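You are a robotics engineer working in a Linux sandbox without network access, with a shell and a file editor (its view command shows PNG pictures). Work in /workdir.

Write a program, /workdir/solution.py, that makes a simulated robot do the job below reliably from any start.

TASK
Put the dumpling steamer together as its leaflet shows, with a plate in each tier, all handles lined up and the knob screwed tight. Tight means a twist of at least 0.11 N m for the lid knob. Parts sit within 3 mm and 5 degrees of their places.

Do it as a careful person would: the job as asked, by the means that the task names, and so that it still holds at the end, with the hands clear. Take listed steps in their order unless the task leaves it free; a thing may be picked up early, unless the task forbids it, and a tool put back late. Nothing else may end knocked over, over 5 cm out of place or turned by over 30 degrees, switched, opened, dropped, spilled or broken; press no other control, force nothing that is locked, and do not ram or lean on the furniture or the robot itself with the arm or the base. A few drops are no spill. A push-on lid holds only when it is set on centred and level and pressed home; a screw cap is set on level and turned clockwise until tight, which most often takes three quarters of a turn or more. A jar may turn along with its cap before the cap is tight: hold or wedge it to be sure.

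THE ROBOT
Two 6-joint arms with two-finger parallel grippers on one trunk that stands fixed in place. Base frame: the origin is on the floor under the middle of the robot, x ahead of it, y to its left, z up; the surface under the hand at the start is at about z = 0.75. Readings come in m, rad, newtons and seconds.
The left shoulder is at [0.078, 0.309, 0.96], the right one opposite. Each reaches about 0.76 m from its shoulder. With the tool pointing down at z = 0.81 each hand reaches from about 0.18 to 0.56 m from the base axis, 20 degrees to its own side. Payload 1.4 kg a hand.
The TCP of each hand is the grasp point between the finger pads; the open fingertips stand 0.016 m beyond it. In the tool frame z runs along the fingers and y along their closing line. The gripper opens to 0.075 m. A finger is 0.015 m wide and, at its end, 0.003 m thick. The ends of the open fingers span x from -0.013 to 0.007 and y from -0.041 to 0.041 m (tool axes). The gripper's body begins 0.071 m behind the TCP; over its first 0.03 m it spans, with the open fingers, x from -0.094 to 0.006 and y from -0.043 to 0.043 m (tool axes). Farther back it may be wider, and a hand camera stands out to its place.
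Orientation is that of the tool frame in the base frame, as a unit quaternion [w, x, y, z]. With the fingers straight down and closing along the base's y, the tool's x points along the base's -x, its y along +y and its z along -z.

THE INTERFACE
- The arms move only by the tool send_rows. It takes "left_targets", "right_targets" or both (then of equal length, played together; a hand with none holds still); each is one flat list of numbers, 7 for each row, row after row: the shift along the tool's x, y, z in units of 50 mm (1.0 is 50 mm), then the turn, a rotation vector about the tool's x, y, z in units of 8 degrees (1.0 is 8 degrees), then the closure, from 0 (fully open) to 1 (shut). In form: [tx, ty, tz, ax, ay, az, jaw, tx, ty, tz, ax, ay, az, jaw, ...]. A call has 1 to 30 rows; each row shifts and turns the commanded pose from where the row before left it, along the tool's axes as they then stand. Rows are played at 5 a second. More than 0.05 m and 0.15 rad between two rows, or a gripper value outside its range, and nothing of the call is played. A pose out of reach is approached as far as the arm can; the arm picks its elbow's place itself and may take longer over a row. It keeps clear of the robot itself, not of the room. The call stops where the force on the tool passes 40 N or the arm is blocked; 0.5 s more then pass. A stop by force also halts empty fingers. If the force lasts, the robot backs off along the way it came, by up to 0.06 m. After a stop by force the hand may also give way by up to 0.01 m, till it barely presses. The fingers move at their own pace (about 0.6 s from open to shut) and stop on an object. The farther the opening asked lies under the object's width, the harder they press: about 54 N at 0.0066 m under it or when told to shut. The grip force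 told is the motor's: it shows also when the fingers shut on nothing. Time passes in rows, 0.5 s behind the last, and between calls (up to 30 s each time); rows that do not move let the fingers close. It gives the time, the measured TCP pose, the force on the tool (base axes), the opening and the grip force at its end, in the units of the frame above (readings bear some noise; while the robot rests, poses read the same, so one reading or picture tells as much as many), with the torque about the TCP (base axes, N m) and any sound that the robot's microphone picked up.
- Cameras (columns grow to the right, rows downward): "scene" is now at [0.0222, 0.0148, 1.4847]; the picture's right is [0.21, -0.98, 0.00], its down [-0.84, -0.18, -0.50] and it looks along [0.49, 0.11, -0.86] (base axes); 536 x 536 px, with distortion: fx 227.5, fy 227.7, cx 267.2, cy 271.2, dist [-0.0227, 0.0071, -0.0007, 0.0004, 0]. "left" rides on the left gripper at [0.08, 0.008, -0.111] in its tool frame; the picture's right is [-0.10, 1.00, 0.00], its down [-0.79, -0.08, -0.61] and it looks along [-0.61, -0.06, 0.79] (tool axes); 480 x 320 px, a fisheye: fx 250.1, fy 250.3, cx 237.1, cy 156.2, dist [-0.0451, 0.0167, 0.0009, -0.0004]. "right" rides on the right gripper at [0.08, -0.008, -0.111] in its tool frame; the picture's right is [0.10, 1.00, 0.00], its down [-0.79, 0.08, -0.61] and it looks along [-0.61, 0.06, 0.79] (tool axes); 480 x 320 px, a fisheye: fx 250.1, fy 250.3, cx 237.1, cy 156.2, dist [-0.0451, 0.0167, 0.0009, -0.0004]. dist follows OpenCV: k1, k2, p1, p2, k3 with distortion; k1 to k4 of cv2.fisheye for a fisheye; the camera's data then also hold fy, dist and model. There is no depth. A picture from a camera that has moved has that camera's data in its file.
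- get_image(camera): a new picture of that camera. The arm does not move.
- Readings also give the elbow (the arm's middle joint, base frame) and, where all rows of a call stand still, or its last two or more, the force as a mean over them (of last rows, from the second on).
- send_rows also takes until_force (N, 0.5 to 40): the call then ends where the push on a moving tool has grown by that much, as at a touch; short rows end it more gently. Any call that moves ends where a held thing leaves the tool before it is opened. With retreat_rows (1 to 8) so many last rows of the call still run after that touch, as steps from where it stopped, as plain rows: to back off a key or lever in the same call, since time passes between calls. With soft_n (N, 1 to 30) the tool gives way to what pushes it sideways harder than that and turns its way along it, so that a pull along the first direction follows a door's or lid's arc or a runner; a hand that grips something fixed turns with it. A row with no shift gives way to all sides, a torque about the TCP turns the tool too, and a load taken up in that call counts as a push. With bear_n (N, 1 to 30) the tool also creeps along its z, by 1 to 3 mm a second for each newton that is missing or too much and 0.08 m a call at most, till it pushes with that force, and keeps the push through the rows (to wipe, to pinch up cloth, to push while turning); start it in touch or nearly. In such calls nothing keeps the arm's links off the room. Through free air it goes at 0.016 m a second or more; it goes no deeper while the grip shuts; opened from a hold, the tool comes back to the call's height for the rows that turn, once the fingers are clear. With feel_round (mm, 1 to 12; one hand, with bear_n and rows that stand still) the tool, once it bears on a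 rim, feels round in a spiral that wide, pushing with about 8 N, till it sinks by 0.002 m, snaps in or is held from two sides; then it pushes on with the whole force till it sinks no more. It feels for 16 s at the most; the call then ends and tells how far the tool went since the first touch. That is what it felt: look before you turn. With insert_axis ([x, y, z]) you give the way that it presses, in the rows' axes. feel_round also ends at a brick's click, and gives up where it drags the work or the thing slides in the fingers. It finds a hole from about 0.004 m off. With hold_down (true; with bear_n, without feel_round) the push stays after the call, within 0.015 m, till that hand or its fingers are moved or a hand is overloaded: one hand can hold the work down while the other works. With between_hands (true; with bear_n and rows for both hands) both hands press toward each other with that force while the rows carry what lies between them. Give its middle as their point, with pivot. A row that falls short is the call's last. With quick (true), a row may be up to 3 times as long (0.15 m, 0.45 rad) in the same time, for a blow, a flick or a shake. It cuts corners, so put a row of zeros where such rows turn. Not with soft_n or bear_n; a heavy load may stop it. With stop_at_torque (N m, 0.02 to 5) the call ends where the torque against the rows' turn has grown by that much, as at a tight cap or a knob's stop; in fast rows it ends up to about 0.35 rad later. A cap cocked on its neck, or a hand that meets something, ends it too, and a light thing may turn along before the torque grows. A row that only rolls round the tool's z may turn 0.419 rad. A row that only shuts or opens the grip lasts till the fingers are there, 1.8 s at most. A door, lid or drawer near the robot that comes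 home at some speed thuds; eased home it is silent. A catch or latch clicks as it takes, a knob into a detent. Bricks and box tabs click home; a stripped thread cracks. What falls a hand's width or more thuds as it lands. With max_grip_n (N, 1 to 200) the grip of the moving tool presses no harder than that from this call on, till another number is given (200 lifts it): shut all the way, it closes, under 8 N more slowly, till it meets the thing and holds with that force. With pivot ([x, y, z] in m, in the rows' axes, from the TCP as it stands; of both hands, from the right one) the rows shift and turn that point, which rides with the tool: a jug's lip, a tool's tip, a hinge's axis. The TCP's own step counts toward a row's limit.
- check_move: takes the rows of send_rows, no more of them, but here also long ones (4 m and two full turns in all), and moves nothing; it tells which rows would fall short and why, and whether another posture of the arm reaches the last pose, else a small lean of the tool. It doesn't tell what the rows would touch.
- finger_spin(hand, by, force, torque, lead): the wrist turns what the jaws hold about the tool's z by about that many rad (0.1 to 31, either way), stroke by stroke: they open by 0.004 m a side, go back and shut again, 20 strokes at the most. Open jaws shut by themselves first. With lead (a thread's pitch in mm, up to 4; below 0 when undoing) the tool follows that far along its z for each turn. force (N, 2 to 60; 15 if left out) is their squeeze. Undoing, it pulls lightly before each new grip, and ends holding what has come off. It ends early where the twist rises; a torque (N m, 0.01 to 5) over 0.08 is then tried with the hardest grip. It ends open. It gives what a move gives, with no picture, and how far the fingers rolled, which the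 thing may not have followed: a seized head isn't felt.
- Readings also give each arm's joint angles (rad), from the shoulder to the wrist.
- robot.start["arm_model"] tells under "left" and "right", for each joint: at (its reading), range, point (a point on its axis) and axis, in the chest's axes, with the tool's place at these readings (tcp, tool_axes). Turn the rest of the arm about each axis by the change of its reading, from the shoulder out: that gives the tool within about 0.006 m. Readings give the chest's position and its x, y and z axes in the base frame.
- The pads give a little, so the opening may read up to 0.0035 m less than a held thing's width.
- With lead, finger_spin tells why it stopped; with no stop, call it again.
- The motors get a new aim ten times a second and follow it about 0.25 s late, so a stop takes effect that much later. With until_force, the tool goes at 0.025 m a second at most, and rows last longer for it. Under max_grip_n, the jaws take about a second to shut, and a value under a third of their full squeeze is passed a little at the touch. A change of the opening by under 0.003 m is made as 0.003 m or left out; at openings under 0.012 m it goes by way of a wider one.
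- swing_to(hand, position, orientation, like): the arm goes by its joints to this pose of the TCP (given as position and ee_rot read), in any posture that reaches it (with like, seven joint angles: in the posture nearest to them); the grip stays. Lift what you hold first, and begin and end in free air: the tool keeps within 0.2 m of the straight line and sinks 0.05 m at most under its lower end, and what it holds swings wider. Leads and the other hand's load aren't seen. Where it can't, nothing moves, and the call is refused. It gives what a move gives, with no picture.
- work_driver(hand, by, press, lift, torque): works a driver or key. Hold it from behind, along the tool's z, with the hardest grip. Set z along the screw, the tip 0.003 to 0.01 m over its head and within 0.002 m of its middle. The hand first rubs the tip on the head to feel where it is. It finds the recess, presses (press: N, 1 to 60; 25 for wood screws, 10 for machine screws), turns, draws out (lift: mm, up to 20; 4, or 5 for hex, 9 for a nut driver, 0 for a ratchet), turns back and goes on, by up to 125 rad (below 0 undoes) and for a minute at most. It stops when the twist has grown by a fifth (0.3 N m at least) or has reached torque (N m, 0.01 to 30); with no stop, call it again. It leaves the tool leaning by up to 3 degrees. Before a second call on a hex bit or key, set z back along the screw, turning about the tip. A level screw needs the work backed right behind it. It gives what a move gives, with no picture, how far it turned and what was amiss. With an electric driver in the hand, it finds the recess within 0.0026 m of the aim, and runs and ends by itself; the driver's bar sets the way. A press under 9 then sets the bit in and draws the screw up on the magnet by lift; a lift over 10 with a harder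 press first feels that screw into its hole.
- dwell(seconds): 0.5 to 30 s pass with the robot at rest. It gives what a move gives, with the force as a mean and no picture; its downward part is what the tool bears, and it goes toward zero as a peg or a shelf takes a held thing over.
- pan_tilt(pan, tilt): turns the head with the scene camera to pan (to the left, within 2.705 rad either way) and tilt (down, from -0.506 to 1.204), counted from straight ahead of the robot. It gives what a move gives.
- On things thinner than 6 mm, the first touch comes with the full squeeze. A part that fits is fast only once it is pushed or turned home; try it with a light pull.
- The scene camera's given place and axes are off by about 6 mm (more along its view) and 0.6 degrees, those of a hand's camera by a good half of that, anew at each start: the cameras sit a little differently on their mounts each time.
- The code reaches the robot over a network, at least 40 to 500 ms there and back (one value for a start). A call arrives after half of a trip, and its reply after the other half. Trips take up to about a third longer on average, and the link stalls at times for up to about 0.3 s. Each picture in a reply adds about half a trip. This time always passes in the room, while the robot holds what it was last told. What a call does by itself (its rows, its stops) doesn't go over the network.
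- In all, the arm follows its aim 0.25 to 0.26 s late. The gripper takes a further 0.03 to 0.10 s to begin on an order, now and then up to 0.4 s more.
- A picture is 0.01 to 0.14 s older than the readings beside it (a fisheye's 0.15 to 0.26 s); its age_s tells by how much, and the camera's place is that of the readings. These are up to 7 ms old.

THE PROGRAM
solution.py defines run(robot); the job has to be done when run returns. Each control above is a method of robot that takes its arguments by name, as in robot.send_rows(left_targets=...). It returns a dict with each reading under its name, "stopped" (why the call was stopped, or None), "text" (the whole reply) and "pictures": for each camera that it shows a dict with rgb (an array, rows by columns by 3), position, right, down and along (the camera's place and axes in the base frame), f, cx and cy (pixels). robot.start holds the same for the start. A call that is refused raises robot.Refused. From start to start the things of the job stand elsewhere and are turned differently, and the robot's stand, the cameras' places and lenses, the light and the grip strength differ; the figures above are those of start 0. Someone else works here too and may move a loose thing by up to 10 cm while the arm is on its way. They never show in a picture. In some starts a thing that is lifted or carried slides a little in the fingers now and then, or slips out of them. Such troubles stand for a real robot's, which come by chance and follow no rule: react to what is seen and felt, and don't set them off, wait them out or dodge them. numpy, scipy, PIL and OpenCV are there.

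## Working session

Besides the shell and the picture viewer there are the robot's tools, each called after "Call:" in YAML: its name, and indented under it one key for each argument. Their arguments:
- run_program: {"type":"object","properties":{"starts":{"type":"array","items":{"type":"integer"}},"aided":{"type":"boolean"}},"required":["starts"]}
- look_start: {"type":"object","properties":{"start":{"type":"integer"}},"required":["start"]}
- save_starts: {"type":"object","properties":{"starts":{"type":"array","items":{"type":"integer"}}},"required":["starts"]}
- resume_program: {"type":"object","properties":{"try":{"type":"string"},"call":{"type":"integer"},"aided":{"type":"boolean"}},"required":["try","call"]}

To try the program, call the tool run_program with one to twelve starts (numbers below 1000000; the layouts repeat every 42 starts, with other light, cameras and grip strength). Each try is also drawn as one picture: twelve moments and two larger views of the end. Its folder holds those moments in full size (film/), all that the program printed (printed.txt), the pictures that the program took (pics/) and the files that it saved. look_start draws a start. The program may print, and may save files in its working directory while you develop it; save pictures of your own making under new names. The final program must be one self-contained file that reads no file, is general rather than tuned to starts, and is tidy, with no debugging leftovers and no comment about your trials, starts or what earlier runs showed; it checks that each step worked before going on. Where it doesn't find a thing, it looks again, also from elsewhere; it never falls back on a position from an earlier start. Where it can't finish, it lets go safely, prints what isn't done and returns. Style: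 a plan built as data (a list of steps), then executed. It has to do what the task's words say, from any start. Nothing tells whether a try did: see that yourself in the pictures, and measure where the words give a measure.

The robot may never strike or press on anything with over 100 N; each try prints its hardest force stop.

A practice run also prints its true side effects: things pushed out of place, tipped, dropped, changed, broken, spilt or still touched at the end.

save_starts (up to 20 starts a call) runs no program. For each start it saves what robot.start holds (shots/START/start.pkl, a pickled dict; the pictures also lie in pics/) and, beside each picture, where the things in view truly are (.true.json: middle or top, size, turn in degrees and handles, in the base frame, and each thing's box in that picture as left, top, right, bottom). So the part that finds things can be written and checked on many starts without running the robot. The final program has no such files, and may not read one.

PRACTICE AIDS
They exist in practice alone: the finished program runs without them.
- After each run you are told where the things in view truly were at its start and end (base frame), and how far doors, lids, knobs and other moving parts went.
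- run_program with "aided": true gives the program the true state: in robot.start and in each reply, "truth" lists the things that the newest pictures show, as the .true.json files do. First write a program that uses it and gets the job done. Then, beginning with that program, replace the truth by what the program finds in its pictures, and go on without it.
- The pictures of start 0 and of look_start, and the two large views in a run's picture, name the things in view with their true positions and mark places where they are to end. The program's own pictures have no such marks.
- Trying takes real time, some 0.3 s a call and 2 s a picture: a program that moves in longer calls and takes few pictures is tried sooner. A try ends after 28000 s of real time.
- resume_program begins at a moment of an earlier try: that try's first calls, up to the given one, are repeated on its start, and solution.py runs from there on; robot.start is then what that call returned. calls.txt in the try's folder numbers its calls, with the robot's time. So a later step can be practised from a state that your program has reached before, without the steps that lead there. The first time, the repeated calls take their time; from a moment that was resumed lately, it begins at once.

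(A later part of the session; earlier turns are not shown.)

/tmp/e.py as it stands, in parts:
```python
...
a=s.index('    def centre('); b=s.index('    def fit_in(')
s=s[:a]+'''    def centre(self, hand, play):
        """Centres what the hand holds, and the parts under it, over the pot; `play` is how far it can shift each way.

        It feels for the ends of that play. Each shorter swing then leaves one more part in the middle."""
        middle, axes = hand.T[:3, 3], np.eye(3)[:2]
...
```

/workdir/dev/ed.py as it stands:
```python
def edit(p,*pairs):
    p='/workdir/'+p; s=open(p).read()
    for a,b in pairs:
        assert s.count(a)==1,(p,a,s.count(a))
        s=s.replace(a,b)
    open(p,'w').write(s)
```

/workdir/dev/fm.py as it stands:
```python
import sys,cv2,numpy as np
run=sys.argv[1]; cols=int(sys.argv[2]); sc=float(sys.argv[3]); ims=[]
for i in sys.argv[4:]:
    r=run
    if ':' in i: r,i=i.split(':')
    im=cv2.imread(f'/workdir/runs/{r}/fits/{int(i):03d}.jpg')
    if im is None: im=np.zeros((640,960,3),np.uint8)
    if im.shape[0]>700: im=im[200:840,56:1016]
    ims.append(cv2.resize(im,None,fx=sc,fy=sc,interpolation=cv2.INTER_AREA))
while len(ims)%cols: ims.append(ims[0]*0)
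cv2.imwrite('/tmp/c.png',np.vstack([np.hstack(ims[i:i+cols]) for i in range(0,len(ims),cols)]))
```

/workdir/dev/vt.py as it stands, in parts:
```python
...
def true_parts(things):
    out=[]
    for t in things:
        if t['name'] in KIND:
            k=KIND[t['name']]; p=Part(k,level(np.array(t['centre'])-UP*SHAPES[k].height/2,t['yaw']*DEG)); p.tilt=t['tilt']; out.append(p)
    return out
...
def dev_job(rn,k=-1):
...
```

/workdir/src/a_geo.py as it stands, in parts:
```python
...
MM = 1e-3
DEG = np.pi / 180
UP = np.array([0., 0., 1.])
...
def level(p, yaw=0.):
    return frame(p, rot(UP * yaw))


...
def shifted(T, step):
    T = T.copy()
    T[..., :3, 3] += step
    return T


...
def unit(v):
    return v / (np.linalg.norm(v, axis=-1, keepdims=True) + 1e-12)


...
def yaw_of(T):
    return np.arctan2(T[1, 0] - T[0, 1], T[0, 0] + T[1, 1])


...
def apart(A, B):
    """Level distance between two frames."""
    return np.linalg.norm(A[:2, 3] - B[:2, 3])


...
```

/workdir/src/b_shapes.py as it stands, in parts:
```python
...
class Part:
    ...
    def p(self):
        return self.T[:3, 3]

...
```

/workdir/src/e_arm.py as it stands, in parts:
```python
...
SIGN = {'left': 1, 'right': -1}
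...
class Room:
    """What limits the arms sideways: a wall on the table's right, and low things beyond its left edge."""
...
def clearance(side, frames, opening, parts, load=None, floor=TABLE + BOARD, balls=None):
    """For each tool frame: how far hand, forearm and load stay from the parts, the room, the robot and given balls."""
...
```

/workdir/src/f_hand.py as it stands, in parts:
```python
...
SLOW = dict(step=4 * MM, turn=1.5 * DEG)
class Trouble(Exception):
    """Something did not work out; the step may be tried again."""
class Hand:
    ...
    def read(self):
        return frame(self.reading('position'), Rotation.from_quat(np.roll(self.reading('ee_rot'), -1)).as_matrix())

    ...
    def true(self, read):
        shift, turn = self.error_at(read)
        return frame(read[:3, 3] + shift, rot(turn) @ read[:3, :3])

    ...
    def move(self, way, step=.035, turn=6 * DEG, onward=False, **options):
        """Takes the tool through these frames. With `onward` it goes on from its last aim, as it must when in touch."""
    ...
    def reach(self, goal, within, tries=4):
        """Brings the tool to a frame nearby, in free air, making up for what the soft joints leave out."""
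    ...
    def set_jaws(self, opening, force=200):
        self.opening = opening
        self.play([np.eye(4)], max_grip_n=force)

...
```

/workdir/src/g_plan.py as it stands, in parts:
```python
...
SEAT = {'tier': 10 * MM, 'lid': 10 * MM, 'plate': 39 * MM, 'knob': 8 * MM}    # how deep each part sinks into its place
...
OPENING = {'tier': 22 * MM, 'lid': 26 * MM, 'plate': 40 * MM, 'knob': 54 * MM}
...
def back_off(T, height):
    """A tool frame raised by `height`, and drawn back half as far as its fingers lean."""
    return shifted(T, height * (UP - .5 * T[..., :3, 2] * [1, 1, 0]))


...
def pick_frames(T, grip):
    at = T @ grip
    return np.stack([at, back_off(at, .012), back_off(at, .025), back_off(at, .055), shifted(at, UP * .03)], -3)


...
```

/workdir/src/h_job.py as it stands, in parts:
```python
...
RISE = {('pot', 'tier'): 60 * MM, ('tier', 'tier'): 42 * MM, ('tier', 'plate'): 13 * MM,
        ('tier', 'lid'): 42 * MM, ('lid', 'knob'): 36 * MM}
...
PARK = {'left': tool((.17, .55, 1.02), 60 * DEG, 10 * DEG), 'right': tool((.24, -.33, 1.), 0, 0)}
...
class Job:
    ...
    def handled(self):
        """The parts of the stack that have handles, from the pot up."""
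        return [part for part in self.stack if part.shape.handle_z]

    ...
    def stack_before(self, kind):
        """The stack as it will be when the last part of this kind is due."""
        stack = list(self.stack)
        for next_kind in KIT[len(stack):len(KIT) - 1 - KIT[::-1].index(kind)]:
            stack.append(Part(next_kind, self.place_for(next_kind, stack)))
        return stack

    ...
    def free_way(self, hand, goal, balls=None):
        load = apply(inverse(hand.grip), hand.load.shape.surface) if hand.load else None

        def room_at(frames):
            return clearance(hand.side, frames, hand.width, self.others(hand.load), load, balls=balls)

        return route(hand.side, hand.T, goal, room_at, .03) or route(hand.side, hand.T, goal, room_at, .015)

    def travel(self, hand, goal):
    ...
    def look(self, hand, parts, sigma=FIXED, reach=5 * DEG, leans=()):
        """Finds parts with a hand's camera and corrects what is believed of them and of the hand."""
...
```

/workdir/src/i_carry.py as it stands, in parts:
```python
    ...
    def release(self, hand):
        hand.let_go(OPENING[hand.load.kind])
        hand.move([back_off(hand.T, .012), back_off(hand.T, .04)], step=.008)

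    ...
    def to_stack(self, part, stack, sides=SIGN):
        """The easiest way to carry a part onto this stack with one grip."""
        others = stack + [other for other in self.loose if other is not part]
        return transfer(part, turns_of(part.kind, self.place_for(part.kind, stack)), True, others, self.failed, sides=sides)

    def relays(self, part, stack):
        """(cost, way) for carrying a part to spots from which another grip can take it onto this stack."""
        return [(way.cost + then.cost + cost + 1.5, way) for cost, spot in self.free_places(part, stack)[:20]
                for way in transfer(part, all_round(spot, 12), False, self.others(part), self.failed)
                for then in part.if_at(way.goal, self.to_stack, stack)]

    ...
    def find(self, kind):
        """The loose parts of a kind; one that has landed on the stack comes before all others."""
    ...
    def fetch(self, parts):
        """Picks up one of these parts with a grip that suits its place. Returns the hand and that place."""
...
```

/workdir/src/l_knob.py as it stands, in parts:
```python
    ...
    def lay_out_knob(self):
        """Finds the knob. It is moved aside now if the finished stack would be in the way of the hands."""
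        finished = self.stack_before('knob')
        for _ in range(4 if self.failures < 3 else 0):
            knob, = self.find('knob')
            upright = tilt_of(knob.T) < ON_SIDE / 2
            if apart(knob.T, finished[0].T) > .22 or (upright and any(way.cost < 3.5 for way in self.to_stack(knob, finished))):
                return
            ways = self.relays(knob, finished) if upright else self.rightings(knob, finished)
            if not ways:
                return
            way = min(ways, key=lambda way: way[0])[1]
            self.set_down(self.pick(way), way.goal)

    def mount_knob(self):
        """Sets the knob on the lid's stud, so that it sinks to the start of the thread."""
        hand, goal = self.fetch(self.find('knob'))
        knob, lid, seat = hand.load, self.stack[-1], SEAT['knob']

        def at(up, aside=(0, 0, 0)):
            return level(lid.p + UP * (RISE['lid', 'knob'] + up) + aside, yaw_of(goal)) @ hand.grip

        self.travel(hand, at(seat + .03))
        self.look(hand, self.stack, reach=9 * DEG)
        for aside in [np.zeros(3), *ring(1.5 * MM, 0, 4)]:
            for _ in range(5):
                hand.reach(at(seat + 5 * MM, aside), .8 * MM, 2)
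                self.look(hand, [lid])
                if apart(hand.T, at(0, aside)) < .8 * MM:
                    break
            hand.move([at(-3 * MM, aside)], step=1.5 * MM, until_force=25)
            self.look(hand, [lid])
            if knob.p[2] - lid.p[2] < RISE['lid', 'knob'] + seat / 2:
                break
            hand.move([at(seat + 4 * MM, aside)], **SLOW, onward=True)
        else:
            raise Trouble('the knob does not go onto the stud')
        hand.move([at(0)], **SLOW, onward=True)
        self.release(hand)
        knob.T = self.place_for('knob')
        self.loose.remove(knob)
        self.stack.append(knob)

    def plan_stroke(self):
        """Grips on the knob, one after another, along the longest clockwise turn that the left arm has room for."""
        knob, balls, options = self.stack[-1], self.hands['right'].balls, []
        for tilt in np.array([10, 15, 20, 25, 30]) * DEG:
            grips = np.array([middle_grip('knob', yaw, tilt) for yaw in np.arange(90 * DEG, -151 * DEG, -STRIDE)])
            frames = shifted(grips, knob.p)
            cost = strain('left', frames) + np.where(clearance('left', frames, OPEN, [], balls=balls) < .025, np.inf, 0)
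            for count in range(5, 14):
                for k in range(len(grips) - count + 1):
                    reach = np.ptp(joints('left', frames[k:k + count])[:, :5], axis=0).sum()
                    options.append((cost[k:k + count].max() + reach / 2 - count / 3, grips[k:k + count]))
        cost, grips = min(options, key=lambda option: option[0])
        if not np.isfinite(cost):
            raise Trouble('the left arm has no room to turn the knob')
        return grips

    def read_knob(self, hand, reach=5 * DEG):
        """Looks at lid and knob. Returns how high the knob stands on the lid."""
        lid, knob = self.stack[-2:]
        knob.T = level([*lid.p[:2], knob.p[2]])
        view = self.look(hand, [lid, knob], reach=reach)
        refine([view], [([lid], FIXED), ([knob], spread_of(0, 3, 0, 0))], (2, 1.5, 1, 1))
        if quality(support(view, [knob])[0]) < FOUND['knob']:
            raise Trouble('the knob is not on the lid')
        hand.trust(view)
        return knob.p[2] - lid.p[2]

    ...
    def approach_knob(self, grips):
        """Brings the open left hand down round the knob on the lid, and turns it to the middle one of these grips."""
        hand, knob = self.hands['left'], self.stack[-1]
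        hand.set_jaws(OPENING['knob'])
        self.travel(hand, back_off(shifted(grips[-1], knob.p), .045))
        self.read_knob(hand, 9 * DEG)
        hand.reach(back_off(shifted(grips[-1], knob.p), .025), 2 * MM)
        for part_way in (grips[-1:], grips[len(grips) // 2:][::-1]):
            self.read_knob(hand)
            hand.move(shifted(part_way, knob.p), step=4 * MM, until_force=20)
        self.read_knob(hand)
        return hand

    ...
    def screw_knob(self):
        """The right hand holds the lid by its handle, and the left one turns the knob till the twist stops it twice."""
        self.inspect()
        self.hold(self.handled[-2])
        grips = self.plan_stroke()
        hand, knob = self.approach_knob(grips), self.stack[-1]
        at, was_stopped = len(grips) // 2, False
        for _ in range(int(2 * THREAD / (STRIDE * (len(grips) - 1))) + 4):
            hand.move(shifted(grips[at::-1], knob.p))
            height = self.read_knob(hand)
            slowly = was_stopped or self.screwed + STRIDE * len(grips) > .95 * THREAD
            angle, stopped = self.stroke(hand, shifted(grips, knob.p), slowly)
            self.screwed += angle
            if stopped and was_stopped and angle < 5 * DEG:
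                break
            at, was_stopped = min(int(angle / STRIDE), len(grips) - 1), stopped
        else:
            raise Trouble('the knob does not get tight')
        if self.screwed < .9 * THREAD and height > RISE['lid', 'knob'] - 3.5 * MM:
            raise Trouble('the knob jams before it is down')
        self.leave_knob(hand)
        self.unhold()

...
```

```bash
cd /workdir && cat > dev/y4.py <<'EOF'
exec(open('/workdir/dev/vt.py').read())
j,S=dev_job('037_start32',1)
st=pickle.load(open('/workdir/runs/037_start32/snap20.pkl','rb')); Room.wall=st['wall']
j.loose=[Part(*x) for x in st['loose']]
knob=[p for p in j.loose if p.kind=='knob'][0]; print(knob.p,j.stack[0].p,yaw_of(j.stack[0].T)/DEG)
fin=j.stack_before('knob')
for side in SIGN:
    for w in j.to_stack(knob,fin,[side]):
        T=knob.T@w.grip; print(side,w.cost,np.arccos(-T[2,2])/DEG,np.arctan2(-T[0,1],T[1,1])/DEG,clearance(side,pick_frames(knob.T,w.grip),OPENING['knob'],fin,floor=0))
print([(round(float(c),1),w.side,w.goal[:2,3]) for c,w in sorted(j.relays(knob,fin),key=lambda a:a[0])[:3]])
EOF
python dev/y4.py; sed -n '/^def clearance/,/^def route/p;/^def route/,$p' src/e_arm.py
```

```text
[0.57 0.1  0.75] [0.42 0.12 0.75] -89.84532644154555
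left 1.2651827829119695 35.00290088698247 -78.08973725558737 [0.01 0.01 0.01 0.01 0.01]
[(3.2, 'left', array([0.25, 0.2 ])), (3.3, 'left', array([0.25, 0.05])), (3.5, 'left', array([0.25, 0.14]))]
def clearance(side, frames, opening, parts, load=None, floor=TABLE + BOARD, balls=None):
    """For each tool frame: how far hand, forearm and load stay from the parts, the room, the robot and given balls."""
    own = hand_balls(round(opening / MM))
    if load is not None:
        own = np.vstack([own, np.c_[load, np.zeros(len(load))]])
    points = np.concatenate([apply(frames, own[:, :3]), forearm(side, frames)], 1)
    radii = np.r_[own[:, 3], [ARM_RADIUS] * (points.shape[1] - len(own))]
    room = np.minimum(points[..., 2] - floor, Room.distance(points)) - radii
    room[:, :len(own)] = np.minimum(room[:, :len(own)], from_body(side, frames, points[:, :len(own)]) - own[:, 3])
    bulky = radii + .025 * (radii > .03)    # wrist and forearm give the parts a wider berth
    for part in parts:
        near = np.linalg.norm(points - part.p - UP * .03, axis=-1) - bulky < .14
        if near.any():
            distance = part.shape.distance(apply(inverse(part.T), points[near])) - np.broadcast_to(bulky, near.shape)[near]
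            room[near] = np.minimum(room[near], distance)
    if balls is not None:
        room = np.minimum(room, (np.linalg.norm(points[:, :, None] - balls[:, :3], axis=-1) - balls[:, 3]).min(-1) - radii)
    return room.min(1)


def sweep(way, step=.012, turn=5 * DEG):
    """Frames close together along a way of frames."""
    out = [way[0][None]]
    for A, B in zip(way, way[1:]):
        n = int(np.max(np.divide(gap(A, B), (step, turn)))) + 1
        out.append(between(A, B, np.arange(1, n + 1) / n))
    return np.concatenate(out)


def route(side, start, goal, room_at, wanted=.02):
def route(side, start, goal, room_at, wanted=.02):
    """The shortest of many tried ways from start to goal that is in reach and keeps clear, or None."""
    ends = np.array([start, goal])
    reach, (room_start, room_goal) = min(.04, joint_room(side, ends).min() - .02), room_at(ends)
    random = np.random.default_rng(0)
    tries = [(np.array([0, 0, up]), np.array([0, 0, up + rise]), 0, 1)
             for rise in [(start - goal)[2, 3]] for up in max(0, -rise) + np.arange(0, .16, .02)]
    for size in np.linspace(.02, .2, 250):
        a, b = random.normal(0, size / 2, (2, 3)) + UP * size / 2
        tries.append((a, b, *np.sort(random.choice([0, 0, .3, .7, 1, 1], 2))))
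    ways = []
    for a, b, *shares in tries:
        vias = between(start, goal, shares)
        vias[:, :3, 3] = start[:3, 3] + a, goal[:3, 3] + b
        way = np.array([start, *vias, goal])
        ways.append((np.linalg.norm(np.diff(way[:, :3, 3], axis=0), axis=1).sum() + vias[:, 2, 3].max(), way))
    for way in [ends] + [way for _, way in sorted(ways, key=lambda way: way[0])]:
        if joint_room(side, way).min() < reach:
            continue
        frames = sweep(way)
        if joint_room(side, frames).min() < reach:
            continue
        from_start, from_goal = (np.linalg.norm(frames[:, :3, 3] - T[:3, 3], axis=1) for T in ends)
        least = np.minimum(wanted, np.minimum(room_start + from_start / 4, room_goal + from_goal / 4) - 2 * MM)
        if all((room_at(frames[k::4]) >= least[k::4]).all() for k in range(min(4, len(frames)))):
            return list(way[1:])
    return None
```

```bash
cd /workdir && cat > dev/y5.py <<'EOF'
exec(open('/workdir/dev/vt.py').read())
exec(''.join(open(f).read() for f in sorted(glob.glob('/workdir/src/*.py'))))
import os
for n in range(42):
    if not os.path.exists(f'/workdir/shots/{n}'): continue
    class R: start=pickle.load(open(f'/workdir/shots/{n}/start.pkl','rb'))
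    j=Job(R); tr=json.load(open(f'/workdir/shots/{n}/pics/000_scene.true.json')); tr=tr['things'] if isinstance(tr,dict) else tr
    parts=true_parts(tr); j.stack=[p for p in parts if p.kind=='pot']; j.loose=[p for p in parts if p.kind=='knob']
    y=j.stack[0].p[1]; Room.wall=-.443 if y>.135 else -.493 if y>.08 else -.543
    for s,h in j.hands.items():
        h.readings[s+'_position']=PARK[s][:3,3]; h.readings[s+'_ee_rot']=np.roll(Rotation.from_matrix(PARK[s][:3,:3]).as_quat(),1)
    if not j.loose: print(n,'no knob'); continue
    knob=j.loose[0]; j.stack=fin=j.stack_before('knob'); d=apart(knob.T,fin[0].T)
    if d>.26: continue
    s=f'{n} knob {knob.p[:2]} rel {(knob.p-fin[0].p)[:2]} d {d:.3f} tilt {knob.tilt}'
    for side in SIGN:
        for w in j.to_stack(knob,fin,[side]):
            s+=f' | {side} {w.cost:.1f} room {clearance(side,pick_frames(knob.T,w.grip),OPENING["knob"],fin,floor=0).min()/MM:.0f} way {bool(j.free_way(j.hands[side],back_off(knob.T@w.grip,.055)))}'
    print(s,flush=True)
EOF
python dev/y5.py
```

```text
13 knob [0.53 0.08] rel [ 0.17 -0.02] d 0.169 tilt 0 | left 0.2 room 8 way True | right 1.1 room 9 way True
15 knob [0.35 0.11] rel [-0.18 -0.06] d 0.184 tilt 0 | left 0.7 room 9 way True
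17 knob [0.34 0.12] rel [-0.13  0.01] d 0.135 tilt 0 | left 0.6 room 6 way True | right 3.2 room 26 way True
18 knob [0.27 0.15] rel [-0.15 -0.  ] d 0.146 tilt 0 | left 2.5 room 7 way True | right 2.4 room 8 way True
20 knob [0.21 0.07] rel [-0.15 -0.04] d 0.158 tilt 0
23 knob [0.61 0.13] rel [ 0.14 -0.03] d 0.141 tilt 0
28 knob [0.28 0.04] rel [-0.15 -0.08] d 0.166 tilt 0 | left 0.2 room 15 way True | right 1.7 room 28 way True
32 knob [0.58 0.1 ] rel [ 0.15 -0.01] d 0.152 tilt 0 | left 2.3 room 7 way False
37 knob [0.58 0.04] rel [ 0.18 -0.07] d 0.195 tilt 0 | right 1.5 room 17 way True
39 knob [ 0.4 -0. ] rel [ 0.03 -0.16] d 0.166 tilt 0 | left 0.2 room 9 way True | right 1.7 room 40 way True
```

```bash
cd /workdir && cat > /tmp/p.py <<'EOF'
exec(open('dev/ed.py').read())
edit('src/l_knob.py',('''            if apart(knob.T, finished[0].T) > .22 or (upright and any(way.cost < 3.5 for way in self.to_stack(knob, finished))):
''','''            nearer = [Part(part.kind, shifted(part.T, .02 * unit((knob.p - part.p) * [1, 1, 0]))) for part in finished]
            if apart(knob.T, finished[0].T) > .22 or (upright and any(way.cost < 2.5 for way in self.to_stack(knob, nearer))):
'''))
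s=open('src/l_knob.py').read()
i=s.index('    def mount_knob(self):'); j=s.index('    def plan_stroke(self):')
s=s[:i]+'''    def mount_knob(self):
        """Sets the knob on the lid's stud, so that it sinks to the start of the thread."""
        hand, goal = self.fetch(self.find('knob'))
        knob, lid, seat = hand.load, self.stack[-1], SEAT['knob']

        def at(up, aside=(0, 0, 0)):
            return level(lid.p + UP * (RISE['lid', 'knob'] + up) + aside, yaw_of(goal)) @ hand.grip

        self.travel(hand, at(seat + .03))
        view = self.look(hand, self.stack, reach=9 * DEG)
        along = unit((lid.p - view.T[:3, 3]) * [1, 1, 0])
        for away, across in np.array([(0, 0), (1.5, 0), (-1.5, 0), (0, 1.5), (0, -1.5), (3, 0), (-3, 0)]) * MM:
            aside = away * along + across * np.cross(UP, along)
            for _ in range(5):
                hand.reach(at(seat + 5 * MM, aside), .8 * MM, 2)
                self.look(hand, [lid])
                if apart(hand.T, at(0, aside)) < .8 * MM:
                    break
            hand.move([at(-4 * MM, aside)], step=1.5 * MM, until_force=25)
            self.look(hand, [lid])
            if knob.p[2] - lid.p[2] < RISE['lid', 'knob'] + 3 * MM:
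                break
            hand.move([at(seat + 4 * MM, aside)], **SLOW, onward=True)
        else:
            raise Trouble('the knob does not go onto the stud')
        hand.set_jaws(hand.width + 5 * MM)
        self.release(hand)
        if self.read_knob(hand, knob) > RISE['lid', 'knob'] + seat / 2:
            raise Trouble('the knob has not sunk onto the stud')
        self.loose.remove(knob)
        self.stack.append(knob)

'''+s[j:]
open('src/l_knob.py','w').write(s)
edit('src/l_knob.py',('''    def read_knob(self, hand, reach=5 * DEG):
        """Looks at lid and knob. Returns how high the knob stands on the lid."""
        lid, knob = self.stack[-2:]
''','''    def read_knob(self, hand, knob, reach=5 * DEG):
        """Looks at lid and knob. Returns how high the knob stands on the lid."""
        lid = self.handled[-1]
'''),('self.read_knob(hand, 9 * DEG)','self.read_knob(hand, knob, 9 * DEG)'),
('''            self.read_knob(hand)
            hand.move(shifted(part_way, knob.p), step=4 * MM, until_force=20)
        self.read_knob(hand)
''','''            self.read_knob(hand, knob)
            hand.move(shifted(part_way, knob.p), step=4 * MM, until_force=20)
        self.read_knob(hand, knob)
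'''),('height = self.read_knob(hand)','height = self.read_knob(hand, knob)'))
EOF
python /tmp/p.py; for r in 037_start29 037_start7 037_start18 037_start36; do sed -n '/STEP knob on the stud/,/DONE knob on the stud/p' runs/$r/trace.txt | grep -A3 'move<mount\|mount_knob n1' | grep TRUE | tail -4 | cut -c1-260; echo; done;  sed -n '/STEP screw/,$p' runs/037_start7/trace.txt | grep KNOB | head -4
```

```text
 965.1 c593 left reach<mount_knob n1 to [ 518  115 1013] off [-0.7  0.7 -0.1] 0.1 F [-2.1  0.8 -1.0] Tz 0.05 TRUE knob-lid [-1.0  2.0 51.0] yaw 49 tilt 5 EST [ 1.0  1.1 48.4] yaw 89.5 tilt 0.1
 966.2 c594 left reach<mount_knob n1 to [ 518  115 1013] off [-0.5 -0.0 -0.4] 0.2 F [-1.9  1.2 -1.7] Tz -0.01 TRUE knob-lid [-1.0  1.0 51.0] yaw 49 tilt 5 EST [ 0.8  0.3 48.4] yaw 89.5 tilt 0.2
 968.0 c596 left reach<mount_knob n1 to [ 519  114 1015] off [ 1.2 -0.5  2.1] 0.1 F [-2.0  1.6 -0.8] Tz 0.01 TRUE knob-lid [ 1.0  1.0 53.0] yaw 48 tilt 5 EST [ 2.5 -0.3 51.0] yaw 89.6 tilt 0.1
 969.1 c597 left reach<mount_knob n1 to [ 519  114 1012] off [ 0.1  0.2 -2.1] 0.1 F [ 3.8 -1.3  0.5] Tz 0.02 TRUE knob-lid [ 0.0  0.0 49.0] yaw 48 tilt 5 EST [ 1.9  0.1 47.5] yaw 89.5 tilt 0.1

 807.4 c460 left reach<mount_knob n1 to [ 454  113 1015] off [-0.3  0.2  0.2] 0.2 F [-1.3  0.1 -1.0] Tz 0.01 TRUE knob-lid [-2.0  0.0 51.0] yaw 72 tilt 5 EST [-0.4  0.5 49.4] yaw -30.2 tilt 0.2
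 809.2 c462 left reach<mount_knob n1 to [ 454  111 1015] off [ 0.2 -0.9  0.1] 0.3 F [ 0.3 -0.5 -0.3] Tz 0.02 TRUE knob-lid [-1.0 -1.0 51.0] yaw 72 tilt 5 EST [-0.1 -1.0 49.3] yaw -30.6 tilt 0.1
 810.4 c463 left reach<mount_knob n1 to [ 455  112 1015] off [ 0.4 -0.4 -0.4] 0.1 F [ 2.1 -0.5  1.9] Tz -0.01 TRUE knob-lid [-1.0 -1.0 50.0] yaw 72 tilt 5 EST [ 0.4 -0.7 48.7] yaw -30.3 tilt 0.0
 812.4 c465 left reach<mount_knob n1 to [ 454  112 1014] off [-0.4  0.1 -0.4] 0.3 F [-1.3  0.3 -1.3] Tz 0.09 TRUE knob-lid [-2.0  0.0 51.0] yaw 72 tilt 5 EST [-0.3 -0.3 48.4] yaw -30.6 tilt 0.1

 802.8 c462 left reach<mount_knob n1 to [ 421  154 1014] off [ 0.1 -1.5  0.1] 0.2 F [-1.1  0.5 -1.7] Tz 0.01 TRUE knob-lid [-1.0 -1.0 51.0] yaw -49 tilt 6 EST [ 0.2 -1.0 49.2] yaw 45.7 tilt 0.2
 803.9 c463 left reach<mount_knob n1 to [ 421  155 1014] off [ 0.3  0.2 -0.1] 0.4 F [ 1.7 -1.9  1.1] Tz -0.07 TRUE knob-lid [-2.0 -1.0 51.0] yaw -49 tilt 5 EST [ 0.4 -0.1 49.0] yaw 46.1 tilt 0.3
 805.8 c465 left reach<mount_knob n1 to [ 420  155 1014] off [-0.3  0.4 -0.3] 0.5 F [ 0.3 -0.7 -0.4] Tz 0.05 TRUE knob-lid [-3.0 -1.0 51.0] yaw -49 tilt 5 EST [-0.3  0.1 48.6] yaw 45.5 tilt 0.3
 813.1 c470 left reach<mount_knob n1 to [ 422  155 1014] off [ 0.7 -0.5  0.0] 0.2 F [ 0.6 -0.5  0.5] Tz -0.02 TRUE knob-lid [ 0.0  0.0 51.0] yaw -49 tilt 5 EST [ 1.9 -0.4 48.6] yaw 45.8 tilt 0.2

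 782.7 c513 left reach<mount_knob n1 to [ 527  167 1013] off [ 0.5 -0.3 -0.1] 0.1 F [-4.0  1.4 -2.1] Tz -0.02 TRUE knob-lid [-1.0  1.0 51.0] yaw -11 tilt 4 EST [ 0.2 -0.1 49.3] yaw 88.3 tilt 0.0
 784.1 c515 left reach<mount_knob n1 to [ 527  167 1011] off [ 0.2 -0.2 -1.2] 0.1 F [-8.0  2.7 -4.9] Tz -0.04 TRUE knob-lid [ 0.0  1.0 49.0] yaw -11 tilt 5 EST [ 0.3  0.2 47.9] yaw 88.3 tilt 0.1
 785.5 c517 left reach<mount_knob n1 to [ 527  166 1012] off [-0.3 -1.0  0.2] 0.2 F [ 1.6  0.0 -0.4] Tz 0.01 TRUE knob-lid [-1.0 -1.0 50.0] yaw -11 tilt 4 EST [-0.2 -0.6 48.9] yaw 88.3 tilt 0.2
 786.9 c519 left reach<mount_knob n1 to [ 527  167 1012] off [0.2 1.0 0.1] 0.2 F [ 1.4 -0.2  1.4] Tz 0.05 TRUE knob-lid [-1.0 -1.0 50.0] yaw -11 tilt 4 EST [ 0.1  0.7 49.1] yaw 88.4 tilt 0.1

 868.3 c492 KNOB 34.8 screwed 0 TRUE knob z 36 rel yaw 252 lid [0.461, 0.109, 0.958] yaw 99.0 tilt 0
 870.8 c494 KNOB 34.4 screwed 0 TRUE knob z 36 rel yaw 252 lid [0.461, 0.109, 0.958] yaw 99.0 tilt 0
 873.8 c496 KNOB 35.1 screwed 0 TRUE knob z 36 rel yaw 252 lid [0.461, 0.109, 0.958] yaw 99.0 tilt 0
 878.2 c498 KNOB 35.3 screwed 0 TRUE knob z 36 rel yaw 252 lid [0.461, 0.109, 0.958] yaw 99.0 tilt 0
```

```bash
cd /workdir && grep -n -B6 -A12 "TROUBLE" runs/037_start7/trace.txt | grep -v "torque grew\|stops so far" | grep -B6 -A12 "other arm" | cut -c1-230 | head -50; echo; grep -n "c68[3-7] " runs/037_start36/trace.txt | cut -c1-330
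```

```text
643- 741.3 c426   TEXT ['left hand out of reach, approached as far as the arm can: row 26 (row 26: the arm would meet the other arm; short by 0.028 m and 0.0 rad)']
644- 741.3 c426 left travel<pick n3 to [ 288 -218  890] off [ 23.6 -20.5  54.4] 0.9 F [ 2.4 -5.8  1.2] Tz 0.02 
645- 742.2 c427   TEXT ['left hand out of reach, approached as far as the arm can: row 1 (row 1: the arm would meet the other arm; short by 0.032 m and 0.0 rad)']
646- 742.2 c427 left travel<pick n1 to [ 288 -218  890] off [ 23.6 -20.5  54.3] 0.8 F [ 3.1 -5.0  0.9] Tz 0.05 
647- 743.2 c428   TEXT ['left hand out of reach, approached as far as the arm can: row 1 (row 1: the arm would meet the other arm; short by 0.031 m and 0.0 rad)']
648- 743.2 c428 left travel<pick n1 to [ 288 -218  890] off [ 23.6 -20.5  54.4] 0.8 F [ 2.5 -4.0  0.9] Tz 0.02 
649: 743.2 c428 TROUBLE the left hand does not get there travel<pick<fetch
650- 744.1 c429 left jaws 54 -> 53.4 0.0
651- 745.8 c430 left recover<attempt n1 to [ 276 -198  923] off [-1.6  1.7 -2.4] 0.7 F [ 1.5 -3.9  0.6] Tz -0.02 
652- 753.6 c432 left travel<park n3 to [ 170  550 1019] off [ 0.0  0.4 -0.9] 0.3 F [1.5 1.7 1.8] Tz 0.06 
653- 753.6 c433 SURVEY stack 8 pot err [ 0.7 -0.3  0.0] yaw -0.5 tilt 0.0/0
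654- 753.6 c433     [ 273 -215  752] knob err [-1.6  1.3  1.6] yaw 0.0 tilt 0.0/0
655- 758.9 c434 right travel<go_to_look n1 to [ 275 -215  839] off [0.5 5.8 1.7] 0.7 F [-0.7 -0.8  0.3] Tz 0.00 
656- 758.9 c435   pic78 POSES 68 24 23 -5 3 -12 -5 -5 0 7 30 34 20 30 3 -5 9 30 26 18 3 -3 12 9 -4 -0 knob err [-1.7  2.0  1.6] yaw 0.0 tilt 0.0/0
657- 758.9 c435 PLAN knob left final True cost 0.6 from [ 273.0 -214.0  752.0] to [459.0 109.0 972.0] tilt 30 yaw -99 -> -31
658- 769.2 c436 right travel<park n1 to [ 239 -330 1000] off [-0.9  0.3 -0.0] 0.5 F [-0.9  0.1 -1.0] Tz 0.07 
659- 770.1 c437 left jaws 54 -> 53.4 0.1

1073:1111.6 c683 left reach<grip_knob n1 to [529 164 998] off [ 0.6 -0.4  0.3] 0.3 F [ 4.2 -0.7  1.1] Tz 0.01 
1074:1113.6 c684 left jaws 0 -> 30.7 22.4
1075:1121.1 c685   TEXT ['stops so far: 1, the hardest at 40 N', 'stopped in row 25 (left hand): the force on the tool passed its limit at 40 N (the readings are from after the stop); the commanded pose is now the measured one']
1076:1121.1 c685 TROUBLE the left hand stopped in row 25 (left hand): the force on the tool passed its limit at 40 N (the readings are from after the stop); the commanded pose is now the measured one play<move<stroke
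1077:1122.4 c686   TEXT ['stops so far: 1, the hardest at 40 N']
1078:1122.4 c686 left jaws 51 -> 50.8 0.0
1079:1124.0 c687   TEXT ['stops so far: 1, the hardest at 40 N']
1080:1124.0 c687 left recover<attempt n1 to [ 510  179 1033] off [ 1.1  0.5 -2.6] 0.3 F [-1.0  0.5 -1.6] Tz 0.04 
```

```bash
cd /workdir && grep -n "moved [0-9][0-9]\.\|TROUBLE" runs/037_start32/trace.txt | cut -c1-200 | head -20
```

```text
19:  14.4 c10   pic4 prepare<attempt<attempt q 0.71 (74+34) moved 15.1 4.7 plate err [-0.2  1.7 -3.5] yaw 0.0 tilt 0.9/0 [0.4s]
22:  17.0 c12   pic5 prepare<attempt<attempt q 0.62 (214+18) moved 14.7 2.0 tier err [-0.2  9.2 -1.7] yaw 1.4 tilt 1.1/0 [0.8s]
25:  21.7 c14   pic6 prepare<attempt<attempt q 0.67 (127+28) moved 10.5 2.4 pot err [-1.1 -3.8 -0.0] yaw 1.1 tilt 0.0/0 [0.2s]
223: 203.8 c135 TROUBLE the plate does not sit in its place add<attempt<attempt
300: 286.5 c180   pic43 look<pick<fetch q 0.68 (99+30) moved 12.8 1.6 plate err [-0.5 -2.1 -0.9] yaw 0.0 tilt 0.8/0 [0.5s]
418: 407.9 c266   pic51 look<pick<fetch q 0.59 (138+28) moved 71.6 2.1 tier err [ 34.9 -59.2  -5.4] yaw -3.9 tilt 3.8/0 [1.3s]
420: 407.9 c266 TROUBLE the tier does not lie as expected pick<fetch<add
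432: 424.9 c273   pic53 look<pick<fetch q 0.63 (186+50) moved 44.7 4.8 tier err [ 7.7  2.0 -2.6] yaw 0.2 tilt 1.6/0 [0.9s]
484: 476.7 c303 TROUBLE the left hand has no free way travel<pick<fetch
685: 706.6 c442 TROUBLE no knob is within reach plan_transfer<fetch<mount_knob
693: 737.0 c448 TROUBLE no knob is within reach plan_transfer<fetch<mount_knob
704: 773.5 c457 TROUBLE no knob is within reach plan_transfer<fetch<mount_knob
715: 808.0 c466 TROUBLE no knob is within reach plan_transfer<fetch<mount_knob
726: 843.4 c475 TROUBLE no knob is within reach plan_transfer<fetch<mount_knob
```

```bash
cd /workdir && sed -n 1040,1110p runs/037_start36/trace.txt | grep -v "stops so far\|bias" | cut -c1-200; sed -n 408,420p runs/037_start32/trace.txt | cut -c1-200; python dev/fm.py 037_start32 2 0.8 50 51 52 53
```

```text
1069.9 c662 left reach<grip_knob n1 to [529 167 997] off [ 0.2  1.9 -0.8] 0.3 F [13.6 -6.8  5.9] Tz 0.11 
1070.9 c663 left reach<grip_knob n1 to [ 528  164 1001] off [-1.1 -1.5  2.7] 0.4 F [-3.6  2.1 -1.5] Tz 0.04 
1072.9 c664 left jaws 0 -> 30.7 22.4
1077.5 c665 left stroke<screw_knob n7 to [526 171 998] off [-3.9  0.4  1.6] 0.9 F [-5.7  0.4 -0.3] Tz 0.06 
1078.9 c666 left jaws 54 -> 53.6 0.0
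1078.9 c666 STROKE 70 False
1082.6 c667 left screw_knob<attempt n8 to [533 163 998] off [ 4.1 -1.5 -0.2] 1.1 F [-2.7  1.6 -1.6] Tz 0.00 
1082.6 c668   pic137 look<read_knob<screw_knob q 0.72 (49+92) moved 0.7 0.3 knob err [-3.0 -0.4  0.5] yaw 0.0 tilt 0.0/0 [0.3s]
1082.6 c668 KNOB 32.3 screwed 1200 TRUE knob z 33 rel yaw 231 lid [0.537, 0.167, 0.958] yaw -92.0 tilt 0
1084.1 c669 left reach<grip_knob n1 to [530 163 997] off [ 0.7 -0.6 -0.8] 0.2 F [-2.9  1.5 -2.1] Tz 0.02 
1085.1 c670 left reach<grip_knob n1 to [529 164 997] off [-0.3  0.2 -1.1] 0.1 F [ 2.3 -0.7  0.7] Tz 0.02 
1087.0 c671 left jaws 0 -> 30.7 23.3
1091.4 c672 left stroke<screw_knob n7 to [527 171 998] off [-3.4 -0.1  1.8] 0.4 F [ 3.1 -0.4  0.9] Tz -0.01 
1092.4 c673 left jaws 54 -> 53.8 0.1
1092.4 c673 STROKE 71 False
1096.2 c674 left screw_knob<attempt n8 to [531 166 998] off [ 2.3  1.1 -0.3] 0.4 F [-3.3  1.0 -1.9] Tz -0.06 
1096.2 c675   pic138 look<read_knob<screw_knob q 0.71 (50+90) moved 0.4 0.3 knob err [-2.0 -0.4  0.1] yaw 0.0 tilt 0.0/0 [0.3s]
1096.2 c675 KNOB 32.1 screwed 1270 TRUE knob z 33 rel yaw 161 lid [0.536, 0.167, 0.958] yaw -92.0 tilt 0
1097.6 c676 left reach<grip_knob n1 to [530 165 997] off [ 0.3  0.3 -0.5] 0.2 F [ 4.7 -2.0  1.9] Tz -0.02 
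1098.6 c677 left reach<grip_knob n1 to [527 165 997] off [-2.0  0.7 -0.7] 0.3 F [ 4.2 -1.3  1.1] Tz -0.02 
1100.5 c678 left jaws 0 -> 30.0 22.1
1104.9 c679 left stroke<screw_knob n7 to [526 172 999] off [-4.4  1.1  3.3] 0.9 F [-5.0  0.3 -0.5] Tz 0.03 
1106.3 c680 left jaws 54 -> 54.2 0.0
1106.3 c680 STROKE 70 False
1110.1 c681 left screw_knob<attempt n8 to [533 163 993] off [ 4.6 -1.6 -4.2] 0.9 F [-3.1  2.9 -1.2] Tz -0.03 
1110.1 c682   pic139 look<read_knob<screw_knob q 0.70 (49+96) moved 0.3 0.3 knob err [-2.0 -0.4  0.9] yaw 0.0 tilt 0.0/0 [0.4s]
1110.1 c682 KNOB 31.8 screwed 1341 TRUE knob z 32 rel yaw 90 lid [0.536, 0.167, 0.958] yaw -92.0 tilt 0
1111.6 c683 left reach<grip_knob n1 to [529 164 998] off [ 0.6 -0.4  0.3] 0.3 F [ 4.2 -0.7  1.1] Tz 0.01 
1113.6 c684 left jaws 0 -> 30.7 22.4
1121.1 c685 TROUBLE the left hand stopped in row 25 (left hand): the force on the tool passed its limit at 40 N (the readings are from after the stop); the commanded pose is now the measured one play<
1122.4 c686 left jaws 51 -> 50.8 0.0
1124.0 c687 left recover<attempt n1 to [ 510  179 1033] off [ 1.1  0.5 -2.6] 0.3 F [-1.0  0.5 -1.6] Tz 0.04 
1125.0 c688 right jaws 56 -> 55.9 0.1
1126.8 c689 right recover<attempt n1 to [532  31 944] off [ 1.3 -1.8 -6.0] 1.0 F [ 3.2  1.1 -0.6] Tz -0.03 
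1130.6 c690 left travel<park n1 to [ 171  550 1021] off [1.2 0.5 1.1] 0.1 F [-0.5 -2.1 -2.1] Tz 0.02 
1131.6 c691 right jaws 75 -> 75.0 0.0
1133.7 c692 right travel<inspect n1 to [ 470   10 1000] off [-1.3  1.3  2.9] 0.5 F [10.3  4.8  4.2] Tz 0.16 
1133.7 c693   pic140 look<read_stack<inspect q 0.53 (288+134) moved 1.9 0.3 knob err [-1.0 -1.4  0.6] yaw 0.0 tilt 0.0/0 [1.6s]
1133.7 c693     STACK est t(0.9,-1.3;-0.3) t(2.3,0.3;-0.0) t(4.2,-0.1;-0.1) l(4.0,2.1;0.3) TRUE t(2,0;0) t(3,1;0) t(5,1;0) l(4,2;0) k(4,2;44) pot [0.531, 0.166] -91.0
1138.9 c694 right travel<hold n1 to [531  24 955] off [0.8 0.3 0.6] 0.4 F [-5.6 -0.1 -0.8] Tz -0.02 
1138.9 c695   pic141 look<read_stack<hold q 0.55 (239+130) moved 3.7 0.3 knob err [-1.0 -1.4  0.6] yaw 0.0 tilt 0.0/0 [1.2s]
1138.9 c695     STACK est t(0.9,-1.9;-22.4) t(2.7,0.6;-0.3) t(4.3,0.4;-0.1) l(3.6,1.9;0.4) TRUE t(2,0;0) t(3,1;0) t(5,1;0) l(4,2;0) k(4,2;44) pot [0.531, 0.166] -91.0
1142.7 c696 right reach<hold n1 to [530  46 947] off [-1.0  0.5 -0.7] 0.3 F [-12.7  -4.1  -0.5] Tz -0.09 
1145.1 c697 right hold<screw_knob n2 to [533  70 938] off [ 0.8 -1.0  0.8] 0.2 F [-4.2 -2.2  0.5] Tz 0.03 
1145.1 c698   pic142 look<read_stack<hold q 0.52 (217+139) moved 3.2 0.4 knob err [-1.0 -1.4  0.6] yaw 0.0 tilt 0.0/0 [0.3s]
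1145.1 c698     STACK est t(1.3,-1.4;-0.1) t(2.9,0.9;-0.2) t(4.0,0.7;0.1) l(3.5,0.9;0.6) TRUE t(2,0;0) t(3,1;0) t(5,1;0) l(4,2;0) k(4,2;44) pot [0.531, 0.166] -91.0
1147.6 c699 right reach<hold n1 to [533  70 936] off [ 0.2 -0.4 -1.4] 0.2 F [-2.5 -1.5 -0.5] Tz 0.04 
 395.6 c261   pic49 look<accept<add q 0.49 (315+83) moved 3.0 1.0 plate err [-1.5 -0.1 -0.6] yaw 0.0 tilt 0.2/0 [1.0s]
 395.6 c261     bias [-0.8  4.1 -2.8] [ 1.8  0.6 -1.3]
 395.6 c261     misfit accept<add 3.0 0.2 0.7 TRUE plate-tier [-1.0  2.0 13.5] yaw 28 tilt 0 EST [-1.3  2.9 13.2] yaw 89.6 tilt 0.7
 395.6 c261 DONE plate in the second tier
 395.6 c261 STEP third tier
 402.1 c262 left travel<park n3 to [ 170  551 1018] off [-0.3  1.4 -2.5] 0.6 F [-0.2 -3.1 -1.8] Tz -0.02 
 402.1 c263 SURVEY stack 5 pot err [-0.3 -1.0  0.0] yaw -0.3 tilt 0.0/0
 402.1 c263 PLAN tier left final True cost 0.0 from [488.0 345.0 754.0] to [424.0 118.0 894.0] tilt 15 yaw -32 -> -60
 403.9 c264 left jaws 22 -> 22.3 0.1
 407.9 c265 left travel<pick n1 to [444 288 856] off [ 2.1 -1.6 -1.0] 0.4 F [-3.6  0.6 -0.4] Tz 0.05 
 407.9 c266   pic51 look<pick<fetch q 0.59 (138+28) moved 71.6 2.1 tier err [ 34.9 -59.2  -5.4] yaw -3.9 tilt 3.8/0 [1.3s]
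 407.9 c266     bias [ 18.6 -42.6   0.9] [-2.5 -1.4 -4.9]
 407.9 c266 TROUBLE the tier does not lie as expected pick<fetch<add
```

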